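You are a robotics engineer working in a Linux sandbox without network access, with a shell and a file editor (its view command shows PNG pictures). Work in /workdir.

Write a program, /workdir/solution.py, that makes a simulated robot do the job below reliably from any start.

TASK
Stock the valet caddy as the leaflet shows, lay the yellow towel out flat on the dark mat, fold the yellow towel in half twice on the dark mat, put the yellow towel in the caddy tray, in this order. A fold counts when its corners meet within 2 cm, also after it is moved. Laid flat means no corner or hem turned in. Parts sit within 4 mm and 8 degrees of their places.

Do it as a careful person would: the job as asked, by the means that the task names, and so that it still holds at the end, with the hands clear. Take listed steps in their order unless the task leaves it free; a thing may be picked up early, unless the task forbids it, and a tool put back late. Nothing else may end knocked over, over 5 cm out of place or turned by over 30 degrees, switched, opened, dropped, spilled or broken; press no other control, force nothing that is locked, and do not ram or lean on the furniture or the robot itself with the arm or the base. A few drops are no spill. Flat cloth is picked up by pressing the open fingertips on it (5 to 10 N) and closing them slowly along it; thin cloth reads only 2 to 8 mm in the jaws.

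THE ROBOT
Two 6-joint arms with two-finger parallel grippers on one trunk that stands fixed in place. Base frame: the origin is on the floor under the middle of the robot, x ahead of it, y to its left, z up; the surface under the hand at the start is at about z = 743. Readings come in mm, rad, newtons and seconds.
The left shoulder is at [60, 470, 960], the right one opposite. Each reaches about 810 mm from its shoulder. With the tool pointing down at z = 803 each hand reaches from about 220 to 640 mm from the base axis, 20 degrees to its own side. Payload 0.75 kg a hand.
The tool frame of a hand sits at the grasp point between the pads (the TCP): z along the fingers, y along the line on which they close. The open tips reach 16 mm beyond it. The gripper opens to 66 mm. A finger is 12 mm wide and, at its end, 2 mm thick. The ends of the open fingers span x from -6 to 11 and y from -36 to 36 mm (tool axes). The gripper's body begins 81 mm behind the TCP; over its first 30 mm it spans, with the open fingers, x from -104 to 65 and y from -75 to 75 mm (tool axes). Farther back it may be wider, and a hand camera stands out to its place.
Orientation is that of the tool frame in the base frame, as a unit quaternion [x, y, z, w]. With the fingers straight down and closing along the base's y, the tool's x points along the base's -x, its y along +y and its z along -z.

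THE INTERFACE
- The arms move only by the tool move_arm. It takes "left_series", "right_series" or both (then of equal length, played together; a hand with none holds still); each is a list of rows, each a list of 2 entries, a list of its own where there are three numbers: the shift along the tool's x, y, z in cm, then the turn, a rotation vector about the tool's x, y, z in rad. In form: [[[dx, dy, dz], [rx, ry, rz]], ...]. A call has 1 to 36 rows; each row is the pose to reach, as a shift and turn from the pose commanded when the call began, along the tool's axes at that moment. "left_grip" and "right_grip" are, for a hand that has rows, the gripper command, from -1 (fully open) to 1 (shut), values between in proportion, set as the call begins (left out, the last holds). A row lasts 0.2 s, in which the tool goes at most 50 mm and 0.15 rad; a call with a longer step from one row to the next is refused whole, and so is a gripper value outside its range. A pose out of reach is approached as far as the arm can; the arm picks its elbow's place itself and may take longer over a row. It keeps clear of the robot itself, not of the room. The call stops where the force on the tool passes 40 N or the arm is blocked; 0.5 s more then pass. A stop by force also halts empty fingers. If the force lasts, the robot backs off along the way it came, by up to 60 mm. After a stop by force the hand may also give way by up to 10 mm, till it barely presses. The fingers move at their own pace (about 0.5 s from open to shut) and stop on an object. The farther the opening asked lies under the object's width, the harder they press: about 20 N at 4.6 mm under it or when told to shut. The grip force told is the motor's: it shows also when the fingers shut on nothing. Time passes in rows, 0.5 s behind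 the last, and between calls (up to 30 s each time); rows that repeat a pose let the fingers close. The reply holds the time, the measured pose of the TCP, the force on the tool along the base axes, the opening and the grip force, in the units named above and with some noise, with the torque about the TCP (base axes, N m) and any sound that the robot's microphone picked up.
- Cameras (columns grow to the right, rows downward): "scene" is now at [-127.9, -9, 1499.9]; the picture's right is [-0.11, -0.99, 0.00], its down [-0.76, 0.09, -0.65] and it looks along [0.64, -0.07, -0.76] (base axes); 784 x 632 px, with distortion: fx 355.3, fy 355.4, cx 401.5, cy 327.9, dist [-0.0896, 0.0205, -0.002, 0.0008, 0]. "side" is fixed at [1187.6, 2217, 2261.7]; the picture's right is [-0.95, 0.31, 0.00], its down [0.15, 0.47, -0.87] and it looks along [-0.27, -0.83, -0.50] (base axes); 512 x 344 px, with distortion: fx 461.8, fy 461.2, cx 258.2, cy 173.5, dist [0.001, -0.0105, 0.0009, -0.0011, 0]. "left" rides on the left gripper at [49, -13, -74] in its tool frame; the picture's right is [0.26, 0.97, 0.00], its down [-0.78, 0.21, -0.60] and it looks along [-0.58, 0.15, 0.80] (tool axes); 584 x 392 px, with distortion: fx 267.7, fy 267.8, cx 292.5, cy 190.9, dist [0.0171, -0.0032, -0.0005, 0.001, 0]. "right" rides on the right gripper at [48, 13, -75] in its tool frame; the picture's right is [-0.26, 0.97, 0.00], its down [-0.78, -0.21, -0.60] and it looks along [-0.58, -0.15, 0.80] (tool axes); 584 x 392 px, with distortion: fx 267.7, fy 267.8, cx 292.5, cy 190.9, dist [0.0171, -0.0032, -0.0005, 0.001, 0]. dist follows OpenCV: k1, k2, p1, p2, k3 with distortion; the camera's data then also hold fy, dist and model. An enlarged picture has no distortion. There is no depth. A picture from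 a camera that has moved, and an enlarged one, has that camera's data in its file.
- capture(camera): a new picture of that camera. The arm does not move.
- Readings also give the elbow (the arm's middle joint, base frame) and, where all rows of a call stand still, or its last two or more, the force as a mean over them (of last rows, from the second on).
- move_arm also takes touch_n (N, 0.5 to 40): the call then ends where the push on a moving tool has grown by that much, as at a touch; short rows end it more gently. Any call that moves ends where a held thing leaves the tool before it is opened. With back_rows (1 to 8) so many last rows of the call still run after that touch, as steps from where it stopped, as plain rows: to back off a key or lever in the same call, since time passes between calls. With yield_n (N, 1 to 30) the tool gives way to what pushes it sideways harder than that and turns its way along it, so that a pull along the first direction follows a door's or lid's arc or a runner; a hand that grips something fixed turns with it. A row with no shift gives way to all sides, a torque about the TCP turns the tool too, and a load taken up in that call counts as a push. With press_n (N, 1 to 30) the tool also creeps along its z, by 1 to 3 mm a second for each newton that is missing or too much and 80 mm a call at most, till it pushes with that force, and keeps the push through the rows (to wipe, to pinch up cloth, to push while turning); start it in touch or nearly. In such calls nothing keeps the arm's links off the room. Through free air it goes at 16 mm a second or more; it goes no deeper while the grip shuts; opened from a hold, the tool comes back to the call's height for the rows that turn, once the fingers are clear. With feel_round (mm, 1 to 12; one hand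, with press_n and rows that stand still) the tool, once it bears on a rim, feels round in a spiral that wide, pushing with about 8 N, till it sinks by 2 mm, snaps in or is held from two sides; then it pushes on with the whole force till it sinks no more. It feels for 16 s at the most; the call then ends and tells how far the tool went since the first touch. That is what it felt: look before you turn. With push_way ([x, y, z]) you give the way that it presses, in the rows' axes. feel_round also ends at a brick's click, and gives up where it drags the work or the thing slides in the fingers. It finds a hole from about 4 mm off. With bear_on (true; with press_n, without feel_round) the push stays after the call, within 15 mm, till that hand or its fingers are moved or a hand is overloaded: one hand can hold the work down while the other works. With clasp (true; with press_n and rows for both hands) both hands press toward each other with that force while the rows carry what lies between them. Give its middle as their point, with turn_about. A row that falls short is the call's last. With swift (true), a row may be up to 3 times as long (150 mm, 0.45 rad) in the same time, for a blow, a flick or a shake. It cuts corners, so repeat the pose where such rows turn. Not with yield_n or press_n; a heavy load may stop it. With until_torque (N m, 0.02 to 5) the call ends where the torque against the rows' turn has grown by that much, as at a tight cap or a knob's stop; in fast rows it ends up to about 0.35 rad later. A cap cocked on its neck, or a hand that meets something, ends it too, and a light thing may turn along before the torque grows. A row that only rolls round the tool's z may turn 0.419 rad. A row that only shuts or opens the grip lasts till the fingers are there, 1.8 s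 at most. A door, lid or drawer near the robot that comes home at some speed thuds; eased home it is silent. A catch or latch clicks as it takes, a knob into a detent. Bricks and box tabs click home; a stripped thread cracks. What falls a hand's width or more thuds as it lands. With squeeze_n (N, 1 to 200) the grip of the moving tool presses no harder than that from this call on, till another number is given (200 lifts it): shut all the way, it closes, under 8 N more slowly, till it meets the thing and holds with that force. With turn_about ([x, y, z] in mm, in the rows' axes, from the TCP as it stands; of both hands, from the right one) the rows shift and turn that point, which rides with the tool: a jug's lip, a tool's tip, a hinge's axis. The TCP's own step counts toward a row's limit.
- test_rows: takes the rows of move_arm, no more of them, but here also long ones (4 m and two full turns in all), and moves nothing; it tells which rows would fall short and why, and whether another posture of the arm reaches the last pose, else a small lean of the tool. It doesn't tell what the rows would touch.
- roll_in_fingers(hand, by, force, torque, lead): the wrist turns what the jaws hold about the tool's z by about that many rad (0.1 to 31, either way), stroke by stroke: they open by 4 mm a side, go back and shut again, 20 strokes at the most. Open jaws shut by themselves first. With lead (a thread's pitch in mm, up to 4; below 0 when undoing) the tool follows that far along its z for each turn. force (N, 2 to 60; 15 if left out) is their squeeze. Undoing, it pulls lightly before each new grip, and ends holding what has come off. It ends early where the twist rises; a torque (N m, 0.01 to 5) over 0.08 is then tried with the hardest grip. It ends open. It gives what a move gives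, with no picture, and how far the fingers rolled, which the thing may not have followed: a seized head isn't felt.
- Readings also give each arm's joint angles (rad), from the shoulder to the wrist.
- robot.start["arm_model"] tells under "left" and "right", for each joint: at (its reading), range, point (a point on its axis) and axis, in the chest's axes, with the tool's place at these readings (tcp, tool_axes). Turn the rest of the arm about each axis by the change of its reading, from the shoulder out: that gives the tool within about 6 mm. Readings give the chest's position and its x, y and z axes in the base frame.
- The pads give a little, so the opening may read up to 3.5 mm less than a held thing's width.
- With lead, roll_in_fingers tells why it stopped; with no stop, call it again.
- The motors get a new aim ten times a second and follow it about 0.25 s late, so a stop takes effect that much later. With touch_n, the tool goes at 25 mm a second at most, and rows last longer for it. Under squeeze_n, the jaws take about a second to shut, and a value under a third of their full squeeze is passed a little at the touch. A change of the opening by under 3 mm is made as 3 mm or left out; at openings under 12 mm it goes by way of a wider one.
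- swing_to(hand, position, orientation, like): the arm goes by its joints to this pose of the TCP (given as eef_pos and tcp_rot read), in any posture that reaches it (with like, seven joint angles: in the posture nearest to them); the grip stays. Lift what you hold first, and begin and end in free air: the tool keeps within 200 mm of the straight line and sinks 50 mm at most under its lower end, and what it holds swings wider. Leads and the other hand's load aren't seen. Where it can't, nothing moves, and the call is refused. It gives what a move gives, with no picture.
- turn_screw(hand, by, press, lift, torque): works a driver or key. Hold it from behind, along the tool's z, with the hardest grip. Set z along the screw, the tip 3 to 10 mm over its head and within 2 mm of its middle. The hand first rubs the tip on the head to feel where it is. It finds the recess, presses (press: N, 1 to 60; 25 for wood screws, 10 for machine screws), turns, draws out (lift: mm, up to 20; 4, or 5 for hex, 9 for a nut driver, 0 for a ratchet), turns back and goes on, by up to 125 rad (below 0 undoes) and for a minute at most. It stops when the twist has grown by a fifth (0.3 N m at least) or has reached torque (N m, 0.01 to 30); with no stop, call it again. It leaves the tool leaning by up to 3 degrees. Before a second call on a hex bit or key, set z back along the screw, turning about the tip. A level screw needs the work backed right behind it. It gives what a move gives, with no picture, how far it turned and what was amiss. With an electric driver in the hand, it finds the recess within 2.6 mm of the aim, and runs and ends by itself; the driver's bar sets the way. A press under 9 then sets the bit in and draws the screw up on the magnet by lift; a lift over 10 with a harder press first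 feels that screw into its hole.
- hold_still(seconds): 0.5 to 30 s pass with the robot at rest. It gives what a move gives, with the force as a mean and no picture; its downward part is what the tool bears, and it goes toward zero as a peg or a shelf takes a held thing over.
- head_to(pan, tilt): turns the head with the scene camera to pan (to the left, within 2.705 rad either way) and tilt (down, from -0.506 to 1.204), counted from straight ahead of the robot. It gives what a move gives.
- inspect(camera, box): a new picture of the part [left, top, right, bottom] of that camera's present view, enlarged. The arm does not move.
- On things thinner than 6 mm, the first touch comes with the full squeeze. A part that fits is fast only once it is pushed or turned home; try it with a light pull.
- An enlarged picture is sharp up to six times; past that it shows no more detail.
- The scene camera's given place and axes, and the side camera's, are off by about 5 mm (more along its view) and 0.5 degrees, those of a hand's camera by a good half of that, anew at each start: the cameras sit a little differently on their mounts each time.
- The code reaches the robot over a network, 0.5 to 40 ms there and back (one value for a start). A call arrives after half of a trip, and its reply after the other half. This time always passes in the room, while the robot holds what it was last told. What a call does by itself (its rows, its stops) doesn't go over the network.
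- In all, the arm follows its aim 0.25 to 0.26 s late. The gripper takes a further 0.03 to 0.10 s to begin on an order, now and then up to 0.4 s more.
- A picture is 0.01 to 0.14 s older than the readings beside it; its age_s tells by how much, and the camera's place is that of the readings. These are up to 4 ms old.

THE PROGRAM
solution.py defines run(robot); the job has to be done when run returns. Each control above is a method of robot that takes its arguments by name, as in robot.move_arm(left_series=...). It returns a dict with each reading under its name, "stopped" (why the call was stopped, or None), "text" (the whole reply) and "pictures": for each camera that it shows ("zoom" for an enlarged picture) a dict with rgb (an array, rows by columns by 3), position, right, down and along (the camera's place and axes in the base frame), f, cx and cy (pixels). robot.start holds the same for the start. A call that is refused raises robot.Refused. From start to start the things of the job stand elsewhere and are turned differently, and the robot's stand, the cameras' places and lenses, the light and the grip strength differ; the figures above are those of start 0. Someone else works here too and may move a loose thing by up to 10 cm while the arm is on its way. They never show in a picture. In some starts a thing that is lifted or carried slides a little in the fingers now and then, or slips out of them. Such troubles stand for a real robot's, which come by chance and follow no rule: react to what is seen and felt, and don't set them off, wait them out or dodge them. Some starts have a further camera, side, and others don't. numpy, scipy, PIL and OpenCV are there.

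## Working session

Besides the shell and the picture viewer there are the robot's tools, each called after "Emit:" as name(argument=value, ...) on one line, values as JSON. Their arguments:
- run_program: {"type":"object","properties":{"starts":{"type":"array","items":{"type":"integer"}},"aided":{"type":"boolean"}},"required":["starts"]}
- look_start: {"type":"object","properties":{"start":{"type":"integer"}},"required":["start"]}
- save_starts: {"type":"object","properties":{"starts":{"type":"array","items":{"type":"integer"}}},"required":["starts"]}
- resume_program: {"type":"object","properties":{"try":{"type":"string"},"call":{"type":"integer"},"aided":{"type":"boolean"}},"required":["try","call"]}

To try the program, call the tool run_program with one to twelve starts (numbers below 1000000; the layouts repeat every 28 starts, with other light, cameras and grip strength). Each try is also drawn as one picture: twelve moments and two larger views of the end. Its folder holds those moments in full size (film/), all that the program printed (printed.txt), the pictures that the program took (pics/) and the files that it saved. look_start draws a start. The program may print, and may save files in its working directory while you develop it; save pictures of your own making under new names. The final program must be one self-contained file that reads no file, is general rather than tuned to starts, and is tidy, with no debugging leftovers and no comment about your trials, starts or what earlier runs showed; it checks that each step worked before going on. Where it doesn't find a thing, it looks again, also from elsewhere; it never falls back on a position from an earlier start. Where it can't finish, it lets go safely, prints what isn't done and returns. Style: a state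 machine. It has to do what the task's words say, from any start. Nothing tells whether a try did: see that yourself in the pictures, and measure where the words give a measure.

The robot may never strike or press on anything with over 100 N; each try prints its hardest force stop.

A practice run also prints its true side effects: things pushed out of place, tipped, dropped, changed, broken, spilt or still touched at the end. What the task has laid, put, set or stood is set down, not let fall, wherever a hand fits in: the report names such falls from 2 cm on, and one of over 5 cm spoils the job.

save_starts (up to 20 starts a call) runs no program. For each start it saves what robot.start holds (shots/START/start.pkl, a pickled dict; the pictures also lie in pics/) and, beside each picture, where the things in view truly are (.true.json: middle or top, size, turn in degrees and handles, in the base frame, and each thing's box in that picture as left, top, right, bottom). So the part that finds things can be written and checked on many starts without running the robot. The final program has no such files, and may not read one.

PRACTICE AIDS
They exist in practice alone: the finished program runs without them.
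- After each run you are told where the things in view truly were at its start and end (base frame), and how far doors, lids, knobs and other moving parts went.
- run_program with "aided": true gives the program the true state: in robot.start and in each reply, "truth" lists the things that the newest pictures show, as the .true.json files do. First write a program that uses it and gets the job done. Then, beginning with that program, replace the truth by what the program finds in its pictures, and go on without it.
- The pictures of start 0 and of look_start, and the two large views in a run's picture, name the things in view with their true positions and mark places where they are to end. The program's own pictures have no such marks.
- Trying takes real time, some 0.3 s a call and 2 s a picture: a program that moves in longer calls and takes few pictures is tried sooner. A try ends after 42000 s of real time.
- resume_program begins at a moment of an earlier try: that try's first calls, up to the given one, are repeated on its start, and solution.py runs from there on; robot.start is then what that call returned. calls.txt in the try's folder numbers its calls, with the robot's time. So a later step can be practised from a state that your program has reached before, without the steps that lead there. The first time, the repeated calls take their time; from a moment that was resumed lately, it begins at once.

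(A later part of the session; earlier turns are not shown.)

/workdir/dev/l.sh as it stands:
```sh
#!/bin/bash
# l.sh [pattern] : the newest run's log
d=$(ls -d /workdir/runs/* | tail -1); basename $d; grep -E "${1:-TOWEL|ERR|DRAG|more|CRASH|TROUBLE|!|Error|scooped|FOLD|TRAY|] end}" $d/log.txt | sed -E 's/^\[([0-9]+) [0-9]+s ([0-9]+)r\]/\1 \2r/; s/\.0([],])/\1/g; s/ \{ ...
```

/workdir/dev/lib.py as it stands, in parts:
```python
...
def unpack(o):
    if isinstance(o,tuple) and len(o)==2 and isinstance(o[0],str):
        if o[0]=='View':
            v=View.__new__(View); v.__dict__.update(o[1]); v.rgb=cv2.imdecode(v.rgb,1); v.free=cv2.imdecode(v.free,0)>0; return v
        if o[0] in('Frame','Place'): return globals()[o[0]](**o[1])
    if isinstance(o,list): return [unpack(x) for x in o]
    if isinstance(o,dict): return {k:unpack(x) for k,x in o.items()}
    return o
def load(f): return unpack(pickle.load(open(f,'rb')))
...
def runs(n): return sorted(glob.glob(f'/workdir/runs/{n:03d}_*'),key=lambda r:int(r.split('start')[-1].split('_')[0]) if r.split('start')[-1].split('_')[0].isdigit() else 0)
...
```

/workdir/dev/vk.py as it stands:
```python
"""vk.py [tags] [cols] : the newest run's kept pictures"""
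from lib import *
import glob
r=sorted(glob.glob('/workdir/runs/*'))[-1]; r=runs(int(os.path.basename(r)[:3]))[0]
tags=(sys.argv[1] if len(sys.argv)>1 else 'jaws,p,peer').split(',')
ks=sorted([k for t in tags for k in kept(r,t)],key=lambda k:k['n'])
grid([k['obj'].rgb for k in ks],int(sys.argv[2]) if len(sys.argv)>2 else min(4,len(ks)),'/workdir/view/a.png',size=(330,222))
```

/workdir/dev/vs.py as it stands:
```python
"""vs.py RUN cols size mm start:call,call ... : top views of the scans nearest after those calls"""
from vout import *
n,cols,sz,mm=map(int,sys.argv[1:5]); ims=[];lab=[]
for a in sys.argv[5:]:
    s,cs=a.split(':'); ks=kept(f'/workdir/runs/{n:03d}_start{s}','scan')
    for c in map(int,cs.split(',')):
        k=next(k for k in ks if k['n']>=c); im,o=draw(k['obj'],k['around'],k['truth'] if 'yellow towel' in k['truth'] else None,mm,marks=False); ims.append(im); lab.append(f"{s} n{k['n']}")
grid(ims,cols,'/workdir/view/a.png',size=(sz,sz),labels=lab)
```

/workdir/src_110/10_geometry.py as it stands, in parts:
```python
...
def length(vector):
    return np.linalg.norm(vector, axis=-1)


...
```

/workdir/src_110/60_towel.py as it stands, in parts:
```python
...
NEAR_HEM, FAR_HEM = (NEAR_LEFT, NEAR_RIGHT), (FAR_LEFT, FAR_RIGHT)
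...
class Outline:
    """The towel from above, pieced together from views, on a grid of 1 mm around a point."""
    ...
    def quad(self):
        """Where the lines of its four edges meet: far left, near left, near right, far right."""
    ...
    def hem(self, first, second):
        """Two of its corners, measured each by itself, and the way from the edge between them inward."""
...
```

View /workdir/view/a.png

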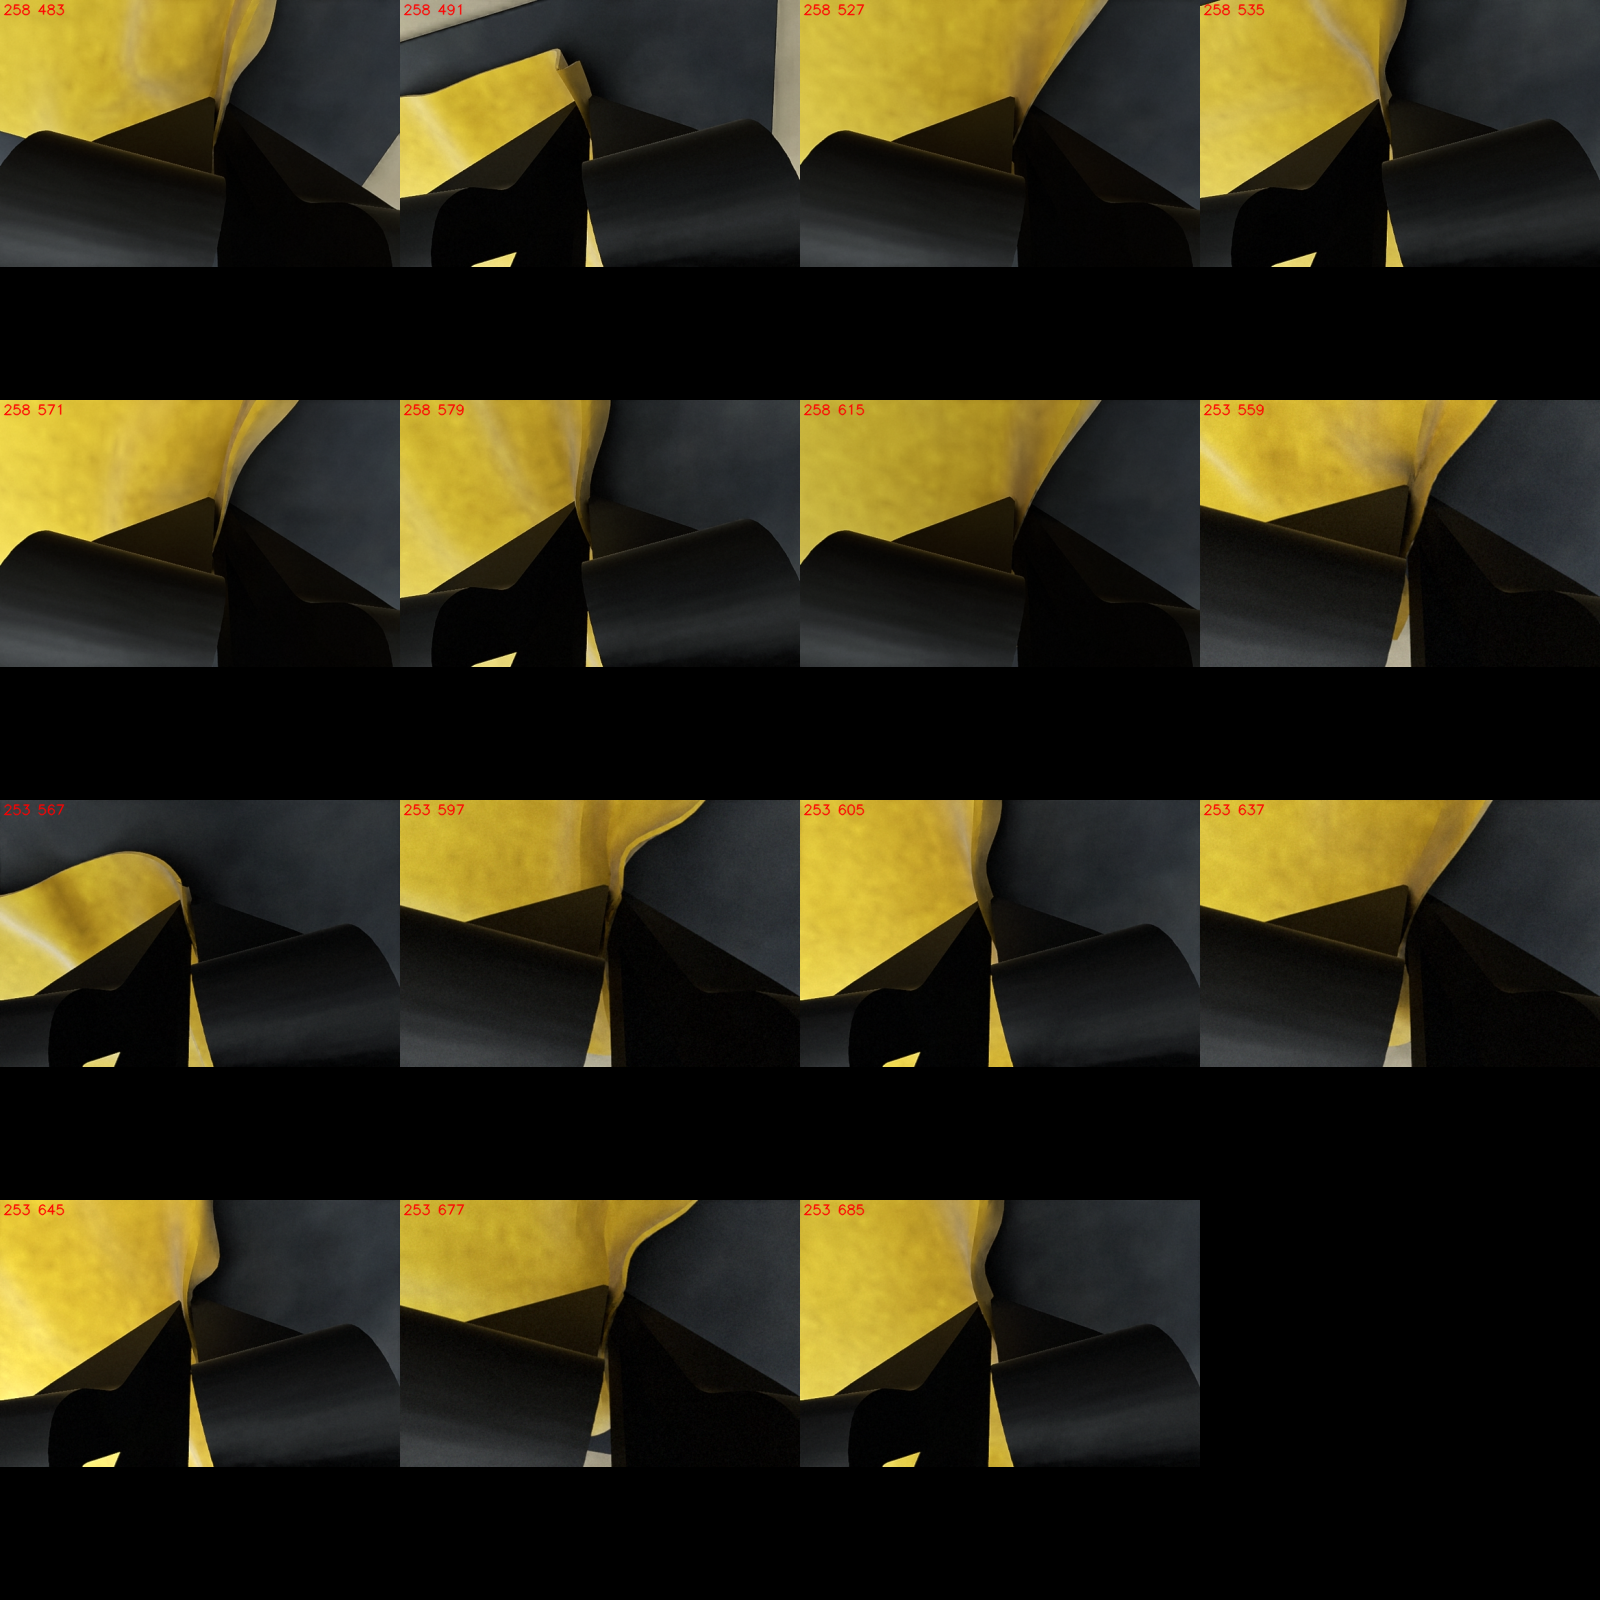

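```bash
cd /workdir; for s in 265 271; do grep -n "ERR landed\|ERR shut\|TOWEL before\|TOWEL hung\|TOWEL turned\|ERR end\|TOWEL rough\|TOWEL fold2\|TOWEL tray\|ERR lower" runs/110_start$s/log.txt | cut -d: -f2- | cut -c1-170; done
```

```text
[626 1073s 2184r] TOWEL before [[605.0,129.0,744.0],[630.0,-166.0,747.0],[325.0,-206.0,744.0],[291.0,105.0,744.0]] open 0.97 top 755.00 {}
[626 1073s 2184r] ERR landed [2.98,0.34,1.42] [0.03,1.17,-0.17] true [-2.2,-1.33]
[628 1078s 2208r] ERR shut [0.29,-2.09,1.44] [0.82,3.21,-0.32] [2.10,2.10]
[631 1087s 2252r] TOWEL hung [[291.0,55.0,769.0],[582.0,22.0,782.0],[587.0,16.0,784.0],[288.0,52.0,778.0]] open 0.12 top 931.00 {}
[631 1087s 2252r] ERR end [427.0,-105.0]
[641 1107s 2310r] TOWEL turned [[273.0,33.0,744.0],[582.0,34.0,754.0],[586.0,30.0,752.0],[276.0,10.0,754.0]] open 0.49 top 762.00 {}
[666 1146s 2435r] ERR lower [491.0,39.1] [516.1,42.4]
[679 1168s 2491r] TOWEL rough [[514.0,32.0,772.0],[511.0,40.0,748.0],[512.0,37.0,748.0],[505.0,6.0,752.0]] open 0.26 top 772.00 {}
[706 1214s 2597r] TOWEL fold2 [[551.0,22.0,748.0],[527.0,34.0,745.0],[513.0,38.0,744.0],[527.0,-5.0,750.0]] open 0.28 top 764.00 {}
[749 1283s 2763r] TOWEL tray [[422.0,-621.0,750.0],[431.0,-597.0,747.0],[433.0,-584.0,745.0],[400.0,-605.0,750.0]] open 0.25 top 776.00 {}
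[464 746s 1336r] TOWEL before [[577.0,160.0,748.0],[570.0,-151.0,755.0],[264.0,-154.0,744.0],[261.0,163.0,745.0]] open 0.99 top 755.00 {}
[464 746s 1336r] ERR landed [2.09,0.73,0.69] [1.94,2.08,0.39] true [2.81,-2.71]
[466 750s 1359r] ERR shut [2.23,-1.72,0.57] [3.43,2.76,0.55] [2.10,2.10]
[469 758s 1404r] TOWEL hung [[286.0,31.0,770.0],[589.0,26.0,795.0],[578.0,31.0,758.0],[299.0,19.0,770.0]] open 0.11 top 931.00 {}
[469 758s 1404r] ERR end [427.0,-105.0]
[482 785s 1471r] TOWEL turned [[281.0,43.0,748.0],[591.0,23.0,755.0],[584.0,53.0,747.0],[282.0,36.0,744.0]] open 0.50 top 758.00 {}
[507 822s 1578r] ERR lower [491.0,43.3] [525.7,44.3]
[520 844s 1647r] TOWEL rough [[519.0,47.0,748.0],[523.0,23.0,752.0],[518.0,50.0,747.0],[508.0,43.0,753.0]] open 0.26 top 765.00 {}
[547 891s 1769r] TOWEL fold2 [[537.0,36.0,744.0],[537.0,17.0,747.0],[518.0,50.0,747.0],[536.0,38.0,748.0]] open 0.27 top 765.00 {}
[589 953s 1947r] TOWEL tray [[520.0,-323.0,746.0],[518.0,-336.0,748.0],[509.0,-313.0,757.0],[522.0,-326.0,752.0]] open 0.26 top 770.00 {}
[850 1441s 3377r] TOWEL before [[588.0,-177.0,744.0],[597.0,134.0,744.0],[292.0,152.0,746.0],[274.0,-161.0,750.0]] open 0.98 top 751.00 {}
[850 1441s 3377r] ERR landed [2.18,-0.7,0.75] [0.46,0.06,0.68] true [2.9,-5.0]
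[852 1445s 3396r] ERR shut [1.68,-4.72,0.77] [0.63,0.63,0.46] [2.10,2.10]
[855 1454s 3428r] TOWEL hung [[576.0,14.0,784.0],[288.0,24.0,776.0],[289.0,-7.0,774.0],[570.0,-2.0,774.0]] open 0.11 top 930.00 {}
[855 1454s 3428r] ERR end [427.0,-105.0]
[865 1476s 3481r] TOWEL turned [[580.0,44.0,744.0],[276.0,35.0,745.0],[276.0,34.0,744.0],[586.0,33.0,744.0]] open 0.49 top 763.00 {}
[889 1512s 3565r] ERR lower [494.1,37.7] None
```

```bash
cd /workdir/dev; python3 vs.py 110 5 380 400 265:610,639,677,704,747 271:449,480,518,545,587 271:835,863 254:446 256:517 262:506
```

```text
(no output)
```

View /workdir/view/a.png

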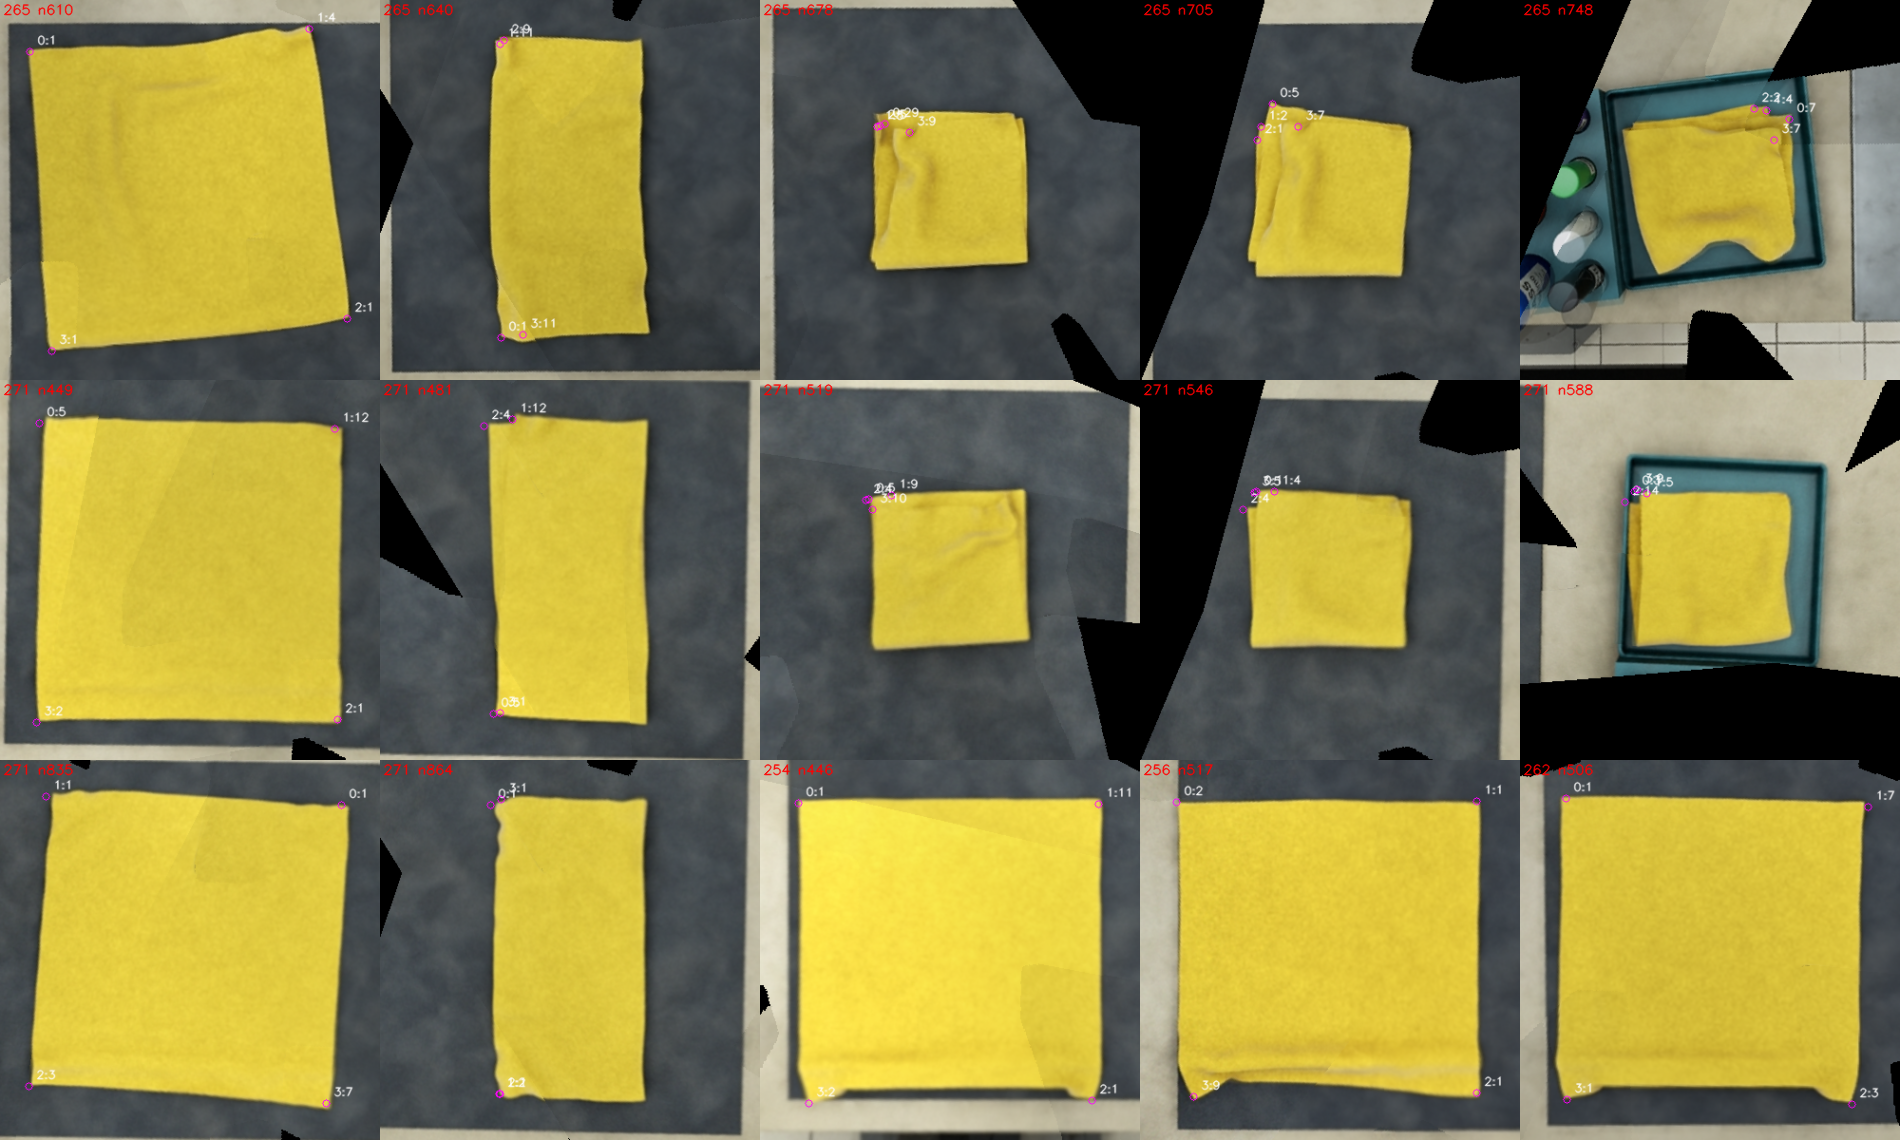

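```bash
cd /workdir; python3 dev/sq.py 094 | sed 's/\[\[[^ ]*\]\]//g; s/\[\]//g' | cut -c1-330; sed -n '/^def stroke_out/,/^def lead/p' src_094/70_cloth.py; grep -l "drag\|tug" exp/*.py
```

```text
224 D O 458:75[4,5,15] I 487:77[21,1,-2] I 515:78[11,9,17] S !hands would meet 524:78[10,10,18] S !hands would meet 533:78[10,10,18] D O 618:86[57,5,40] I 663:90[41,5,13] I 710:88[40,8,13] S+ 748:88[54,16,33] I 759:88[54,15,32] I 793:87[51,0,35] S+ 830:96[7,4,3][15,9,5,8] I !hand fell short 852:96[6,4,3][10,13,6,8] I 879:90[19,6
225 D O 444:75[15,4,34] I 491:77[-4,19,43] I 535:78[-6,0,38] D O 631:91[40,6,26] I 676:81[47,20,28] I 737:85[41,-10,15] S+ 771:89[30,-2,20] I !hands would meet !hands would meet !hands would meet !hands would meet !hands would meet !hands would meet !hands would meet !hands would meet !hands would meet !hands would meet !hands w
227 ![197. 346. 740.] ![197. 346. 740.] ![197. 346. 740.] ![197. 346. 740.] D O 855:85[-6,-2,13] I 886:86[-8,-6,3][56,15,9,16] I 954:88[12,3,6] S+ 991:96[14,13,10] I 1042:93[2,0,10] I 1061:93[2,-1,9][15,14,16,2] S+ 1100:95[11,8,5] I 1135:95[-3,2,8][0,14,5,18] I 1182:89[4,14,18] D !catch the towel 1203:89[4,4,12] D O 1293:92[17,2
228 D O 451:62 D O 537:95[2,5,15] I 569:94[5,7,16] I 601:94[6,6,16] S+ 643:95[12,12,9] I !hands would meet !hands would meet !hands would meet !hands would meet !hands would meet !hands would meet !hands would meet !hands would meet !hands would meet !hands would meet !hands would meet !hands would meet !hands would meet !hands 
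229 D !by a corner D O 472:88[22,1,28] I 518:92[80,-1,0] I 549:92[82,0,0] S+ 586:77[25,26,28] I 617:77[28,27,28] I 648:71[32,28,33] D O 739:78[42,17,31] I 799:80[20,10,11] I 840:75[16,14,36] D !by a corner D !hand fell short 924:57 D !catch the towel 4154r
230 D O 456:98[-5,-1,2][8,0,4,6] F1 T F2 ST C D D O 808:96[-3,-3,8][14,5,3,4] I 839:93[11,-3,4] I 869:94[6,-3,3][6,15,4,15] S+ 908:97[3,9,2][4,3,7,16] I 944:93[2,2,4][11,5,26,6] I 972:88[2,22,9] S+ 1012:97[17,1,5] I 1043:93[2,1,9][1,17,7,13] I 1090:94[5,5,9][15,0,10,7] 3954r
232 !in its hole !where it was !where it was !in its hole D O 655:82[52,33,53] I 716:82[69,11,38] I 781:74 D O 870:81[66,23,52] I 934:81[73,8,52] I D O 1067:91[9,7,10] I 1098:93[14,9,1] I 1132:93[7,9,4][7,27,18,35] S+ 1167:94[1,6,8][16,6,41,12] I 1213:85[14,29,33] I 1261:91[4,-3,14] S+ 1296:95[13,14,11] I 1359:91[12,11,5] I 1409
235 D O 455:86[17,17,22] I 516:90[-10,-1,-9][33,8,8,35] I 566:85[8,23,12] S+ 608:97[10,1,-2] I 639:95[2,2,2][7,17,24,9] I 685:90[5,17,7] S+ 727:97[14,12,3] I 777:94[2,1,9][11,16,11,15] I 824:91[10,10,17] D O 912:87[39,10,26] I 973:88[43,7,6] I 1002:81[70,11,12] D !it was laid D !by a corner D O 1150:81 4393r
237 D O 454:96[2,4,19] I 483:93[3,6,15] I 516:94[5,6,20] S+ 557:96[10,15,11] I 618:94[7,4,2][13,7,13,5] I 649:95[2,-2,12] S+ 690:98[3,6,2][4,2,6,15] I 721:92[1,14,16] I 755:94[6,-2,10] D O 846:89[11,46,32] I 909:92[3,37,14] I 955:81[7,63,22] D O 1043:86[44,21,42] I 1110:84[50,18,50] I 1169:60 4363r
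243 D O 456:92[1,37,23] I 502:89[19,15,5] I 551:92[1,-9,5][11,17,8,22] S+ 593:99[10,-2,-2] I 628:87[58,7,11] I 659:90[23,6,9] S+ 699:98[2,7,0][14,3,4,11] I 733:94[10,14,11] I 766:94[-2,15,8] D O 855:93[-1,0,13] I 890:94[1,2,12] I 923:94[2,3,13] S+ 966:94[10,1,6] I 999:92[-3,2,8][3,25,4,14] I 1048:84[24,16,32] S+ 1088:96[-1,3,4][
244 D O 429:96[1,4,15] I 459:98[-1,3,-1][8,21,7,4] I 487:91[7,5,13] S+ ![601. 48. 769.] 527:91[8,33,13] I 559:96[6,-1,2][10,16,10,2] I 586:89[18,3,9] D !catch the towel 602:89[16,3,9] D O 691:90[26,17,28] I 757:89[19,14,22] I 815:87[33,3,24] S+ 856:90[30,2,22] I 872:90[30,1,24] I 888:90[30,1,22] S+ 924:95[16,14,14] I 934:95[15,1
246 D O 447:97[5,0,4][13,9,4,3] I 477:96[12,2,6] I 508:93[3,5,6][21,10,11,5] S !hands would meet 518:93[4,5,7][18,10,13,4] S+ 556:96[11,6,10] I 587:94[1,3,12] I 600:94[3,5,13] D O 696:97[3,-1,1][18,5,2,1] I 730:92[12,3,6] I 762:92[7,1,5][12,13,4,18] S+ 795:98[2,-2,1][10,5,4,5] F1 T F2 ST C D D !it was laid 4025r
def stroke_out(rig, end, way, run, back):
    """One hand strokes the cloth over a run along a way to an end, while the other holds it down
    so far back from the stroke's start."""
    holder, arm = places = stroking_places(rig, end, way, run, back)
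    for hand in places:
        rig.rest(hand)
    hover(rig, places, 0.0)
    press_down(rig, holder, places[holder], 0.0)
    rig.press({holder: STILL}, PRESS + 4, rows=4, bear_on=True)
    press_down(rig, arm, places[arm], 0.0)
    stroke = end[:2] - arm.place.tip[:2]
    h0, a0 = holder.place.tip, arm.place.tip  # dev
    rig.press({arm: stroke + TRAIL * unit(stroke)}, PRESS - 2, rows=4 + int(run / 9))
    trace('  STROKE', arm.name, a0, stroke, 'went', arm.place.tip - a0, arm.force, 'holder', h0, holder.place.tip - h0, holder.force)  # dev
    for hand in (arm, holder):
        rig.rest(hand)


def lead(rig, tracks, yaws=None, tilts=None, speed=130.0, pause=1):
exp/t2.py
exp/x1.py
exp/x_105.py
exp/x_old.py
```

```bash
cd /workdir/dev; python3 vs.py 110 6 316 420 252:449,715,948 253:796 254:676,858 255:800,1067 256:749 257:838,1092 258:742,993 261:438,713,977 262:770 265:1003 271:992 274:456,734
```

```text
(no output)
```

View /workdir/view/a.png

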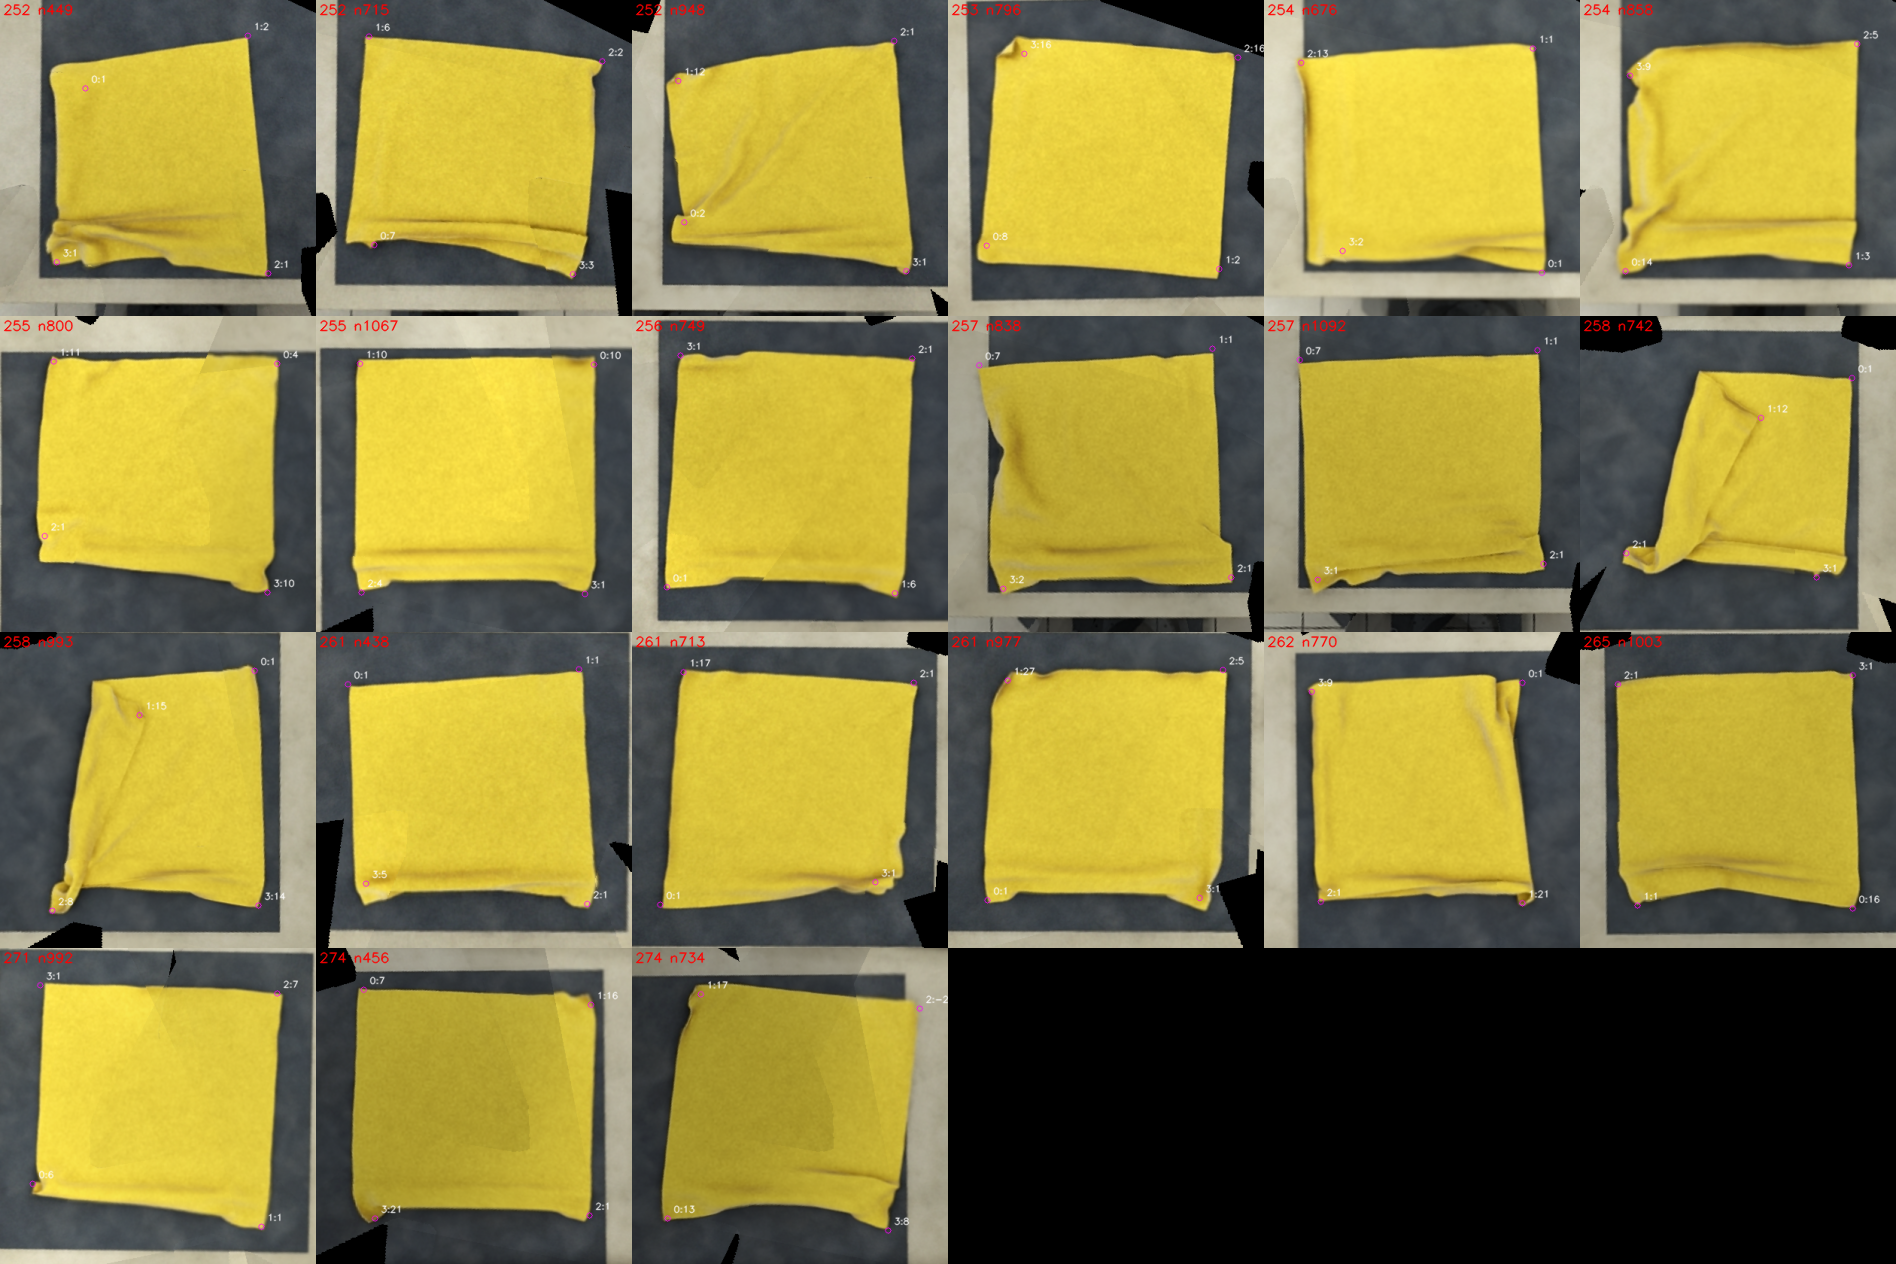

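```bash
cd /workdir; grep -H "TOWEL hung\|ERR landed" runs/09[5-9]_*/log.txt runs/1[01]*/log.txt | sed 's/runs\///; s/\/log.txt//; s/\.0//g; s/ open.*top/ top/' | cut -c1-170; cat exp/x7.py; cat dev/x.sh dev/r.sh; grep -n "def begin" -A22 exp/resbase.py 2>/dev/null || grep -ln "def begin" exp/*.py dev/*.py
```

```text
095_start230:[478 767s 49r] ERR landed [0.22,-0.89,0.25] [0.52,1.75,0.77] [01,0] [0,0]
095_start230:[484 781s 101r] TOWEL hung [[285,85,765],[594,82,778],[594,49,770],[286,78,767]] top 9240 {}
096_start230:[477 767s 63r] ERR landed [2.17,-1.83,0.35] [-1.21,-0.23,0.7] [0,0] [-0,01]
096_start230:[483 780s 118r] TOWEL hung [[280,68,776],[582,74,772],[589,57,765],[297,37,775]] top 9230 {}
096_start230:[517 842s 301r] TOWEL hung [[526,46,764],[551,47,777],[509,-45,744],[413,-58,745]] top 9220 {}
097_start230:[477 767s 48r] ERR landed [2.51,-1.38,0.54] [2.48,1.14,0.79] [0,-0] [-0,01]
097_start230:[483 781s 106r] TOWEL hung [[283,78,764],[588,73,772],[590,52,765],[285,55,768]] top 9200 {}
097_start230:[521 846s 293r] TOWEL hung [[492,68,792],[546,67,814],[543,51,781],[498,62,787]] top 9320 {}
104_start230:[518 847s 187r] ERR landed [2.45,-1.89,0.53] [0.45,0.79,0.9] [01,-0] [0,-0]
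105_start230:[487 787s 152r] TOWEL hung [[288,64,770],[594,49,799],[598,30,790],[291,51,771]] top 9380 {}
105_start230:[523 845s 312r] TOWEL hung [[476,64,818],[538,42,818],[506,26,771],[492,48,792]] top 9430 {}
106_start230:[479 769s 62r] ERR landed [2.21,-2.57,0.25] [19,0.55,0.81] true [4.46,-1.31]
106_start230:[484 782s 106r] TOWEL hung [[277,9,766],[571,25,789],[572,7,768],[290,-27,773]] top 9260 {}
107_start230:[479 768s 67r] ERR landed [2.48,-1.94,0.54] [0.71,0.96,0.84] true [4.52,-1.29]
107_start230:[484 781s 126r] TOWEL hung [[275,16,767],[572,21,778],[577,-3,772],[287,11,766]] top 9270 {}
108_start230:[479 769s 55r] ERR landed [1.89,-0.1,0.75] [0.78,1.43,0.77] true [4,-1.53]
108_start230:[484 782s 95r] TOWEL hung [[284,17,769],[576,27,780],[579,8,772],[293,-22,776]] top 9300 {}
109_start230:[479 768s 67r] ERR landed [1.25,-1.5,0.55] [-0.56,0.42,0.82] true [4.49,-1.24]
109_start230:[484 781s 120r] TOWEL hung [[288,3,774],[580,30,788],[584,14,780],[291,-3,770]] top 9370 {}
110_start265:[626 1073s 2184r] ERR landed [2.98,0.34,1.42] [03,1.17,-0.17] true [-2.2,-1.33]
110_start265:[631 1087s 2252r] TOWEL hung [[291,55,769],[582,22,782],[587,16,784],[288,52,778]] top 9310 {}
110_start271:[464 746s 1336r] ERR landed [29,0.73,0.69] [1.94,28,0.39] true [2.81,-2.71]
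110_start271:[469 758s 1404r] TOWEL hung [[286,31,770],[589,26,795],[578,31,758],[299,19,770]] top 9310 {}
110_start271:[850 1441s 3377r] ERR landed [2.18,-0.7,0.75] [0.46,06,0.68] true [2.9,-5]
110_start271:[855 1454s 3428r] TOWEL hung [[576,14,784],[288,24,776],[289,-7,774],[570,-2,774]] top 9300 {}
def main(robot):
    job,rig,L,R=begin(robot); job.seek_towel()
    job.fold_once(); job.fold_again(); top_view(job,h=110); job.seek_towel(); job.stow(); job.check_tray(); snap('p',at(job.left_at,750.),(120,120,10))
run=guarded(main)
#!/bin/bash
# x.sh RUN CALL exp : builds a resumed experiment
cd /workdir/dev; python3 mkres.py $1:$2; cd ..; dev/b.sh res x $3; date
#!/bin/bash
cd /workdir; date +%T; dev/l.sh "${1:-TOWEL|ERR|FOLD}|CRASH|Trouble|Error" | sed 's/\.00\?\b//g' | cut -d' ' -f3- | cut -c1-170; cd dev; python3 vk.py ${2:-p} 4
exp/x.py
exp/x_105.py
exp/x_old.py
```

```bash
cd /workdir/dev; cat > /tmp/t.py <<'EOF'
import sys; sys.path.insert(0,'/workdir/dev')
from lib import *
for r in runs(110)+runs(94):
    n=0
    for f in sorted(glob.glob(f'{r}/dbg/*_scan.pkl')):
        raw=pickle.load(open(f,'rb')); t=raw['truth'].get('yellow towel')
        if not t or t['lies_open']<0.96: continue
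        k=unpack(raw); o=Outline(k['obj'],k['around'])
        try: q=o.quad(); N,_=o.hem(*NEAR_HEM); F,_=o.hem(*FAR_HEM)
        except Trouble: continue
        c=np.array(t['own_corners']); c=c[[length(c[:,:2]-p).argmin() for p in q]]; h=np.array([F[0],N[0],N[1],F[1]])
        if length(h-c[:,:2]).max()>25: continue
        print(r[-12:],k['n'],t['lies_open'],len(k['obj']),np.round(k['obj'][0].origin[:2]),'hx',np.round(h-c[:,:2])[:,0],'hy',np.round(h-c[:,:2])[:,1],'qx',np.round(q-c[:,:2])[:,0],'z',c[:,2]-744); n+=1
        if n>=2: break
EOF
python3 /tmp/t.py | sed 's/\. / /g; s/\.\]/]/g; s/  */ /g'
```

```text
110_start253 706 0.96 4 [382 -89] hx [ 1 -9 -4 6] hy [14 7 -2 5] qx [-2 -9 -5 6] z [16 0 0 14]
110_start253 912 0.96 4 [382 -88] hx [ 3 -7 -1 13] hy [15 9 1 -6] qx [-7 -9 -3 7] z [16 0 0 12]
110_start254 446 0.98 3 [ 431 -100] hx [4 4 6 6] hy [ 1 11 -11 -4] qx [ 5 12 12 6] z [ 0 1 0 10]
110_start254 898 0.96 3 [392 25] hx [ 2 -2 -2 10] hy [ 3 7 0 -6] qx [-9 -7 -4 6] z [-3 -3 1 17]
110_start255 623 0.96 4 [395 16] hx [-2 -4 2 11] hy [ 7 3 -3 -4] qx [-11 -7 1 16] z [ 9 11 0 -3]
110_start255 709 0.97 4 [392 20] hx [ 8 -2 0 9] hy [ 7 3 -3 -11] qx [ 6 -5 -1 18] z [24 6 0 -3]
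110_start256 517 0.96 5 [430 -59] hx [ 1 10 -7 1] hy [-2 17 -3 -5] qx [ 3 20 -3 1] z [1 8 0 0]
110_start257 880 0.96 4 [394 18] hx [-7 -7 -7 0] hy [ 8 1 -1 -2] qx [-9 -8 -9 3] z [10 -3 0 14]
110_start257 920 0.96 3 [ 458 -123] hx [-2 -7 -7 -4] hy [ 1 5 -3 -1] qx [ 1 -6 2 -0] z [ 7 -2 0 0]
110_start258 472 0.96 4 [405 22] hx [1 2 1 4] hy [ 3 12 -5 -1] qx [ 2 14 12 4] z [0 1 0 5]
110_start258 560 0.96 5 [403 26] hx [-0 -2 -3 0] hy [ 5 7 -1 -3] qx [-5 -3 -5 7] z [12 0 0 12]
110_start261 569 0.96 5 [396 54] hx [ 8 -7 -9 -9] hy [ 1 1 -3 -11] qx [ 10 -7 -10 -26] z [19 1 0 11]
110_start262 506 0.96 4 [410 -45] hx [4 5 6 6] hy [ 6 11 -7 4] qx [ 5 13 15 6] z [0 0 2 6]
110_start262 586 0.97 5 [412 -45] hx [-0 2 1 9] hy [9 7 0 4] qx [-9 1 -1 12] z [15 0 0 6]
110_start265 610 0.97 5 [411 -49] hx [ 2 -0 -3 1] hy [ 3 3 -4 -6] qx [-2 -2 -5 -0] z [0 0 0 3]
110_start271 449 0.99 4 [401 -21] hx [ 7 2 -4 5] hy [-3 1 -5 -9] qx [ 6 3 -3 6] z [ 4 1 0 11]
110_start271 835 0.98 4 [402 -21] hx [ 8 3 -6 -1] hy [ -7 0 -5 -10] qx [12 5 -4 -1] z [0 2 6 0]
110_start274 624 0.96 4 [390 25] hx [ 0 0 2 15] hy [10 13 0 -6] qx [-4 -6 0 23] z [13 12 0 15]
110_start274 645 0.96 4 [415 27] hx [-0 0 2 14] hy [10 13 -6 -6] qx [-3 -4 -1 22] z [13 10 0 15]
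094_start224 829 0.96 3 [ 427 -100] hx [ 5 -10 -10 -3] hy [ 6 9 -0 -3] qx [ 8 -10 -10 -2] z [15 12 0 1]
094_start224 851 0.96 4 [426 -78] hx [ 4 -7 -11 -3] hy [ 5 7 -2 -4] qx [ 9 -8 -11 -3] z [15 12 0 1]
094_start227 990 0.96 3 [393 -26] hx [ 7 -1 0 2] hy [ 4 1 -3 -1] qx [13 -1 2 2] z [14 0 7 12]
094_start227 1434 0.96 6 [394 -26] hx [ 0 -12 -1 10] hy [ 5 12 -3 -1] qx [ 1 -15 -2 10] z [ 0 28 0 10]
094_start230 455 0.98 4 [387 81] hx [ 3 -2 -2 11] hy [ 3 5 -5 -9] qx [ 3 2 2 11] z [ 5 0 0 13]
094_start230 807 0.96 4 [400 27] hx [ 4 -4 -0 7] hy [ 4 6 -3 -1] qx [7 3 8 9] z [ 5 4 0 12]
094_start235 607 0.97 5 [397 33] hx [ 1 -4 -13 -3] hy [ 4 2 -11 -2] qx [ 10 -3 -20 1] z [13 0 0 2]
094_start235 726 0.97 4 [397 33] hx [-2 -7 -4 17] hy [ 3 4 -2 -16] qx [ 3 -9 -7 26] z [13 1 0 8]
094_start237 453 0.96 4 [409 -55] hx [3 2 6 4] hy [ 5 8 -12 -2] qx [ 5 16 19 4] z [0 1 0 9]
094_start237 556 0.96 4 [409 -57] hx [ 2 -3 1 4] hy [ 2 6 -2 -6] qx [ 3 -3 -0 5] z [13 6 0 13]
094_start243 592 0.99 4 [401 21] hx [11 -2 -5 -1] hy [ 9 3 -4 -7] qx [19 -3 -6 1] z [20 0 0 2]
094_start243 698 0.98 4 [399 22] hx [15 2 -5 9] hy [ -4 5 -2 -14] qx [15 0 -7 14] z [13 14 0 13]
094_start244 458 0.98 4 [448 -89] hx [17 19 5 11] hy [ 8 14 2 2] qx [16 16 -1 12] z [ 9 17 0 0]
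094_start244 558 0.96 4 [390 -56] hx [12 2 8 13] hy [ 7 12 0 4] qx [13 -4 8 13] z [ 5 19 3 2]
094_start246 446 0.97 2 [403 37] hx [ 3 -18 0 7] hy [ 9 10 -2 3] qx [ 1 -21 4 6] z [6 0 0 3]
094_start246 476 0.96 4 [394 47] hx [-0 -1 1 6] hy [ 7 9 -2 3] qx [-5 -6 3 6] z [5 0 0 2]
```

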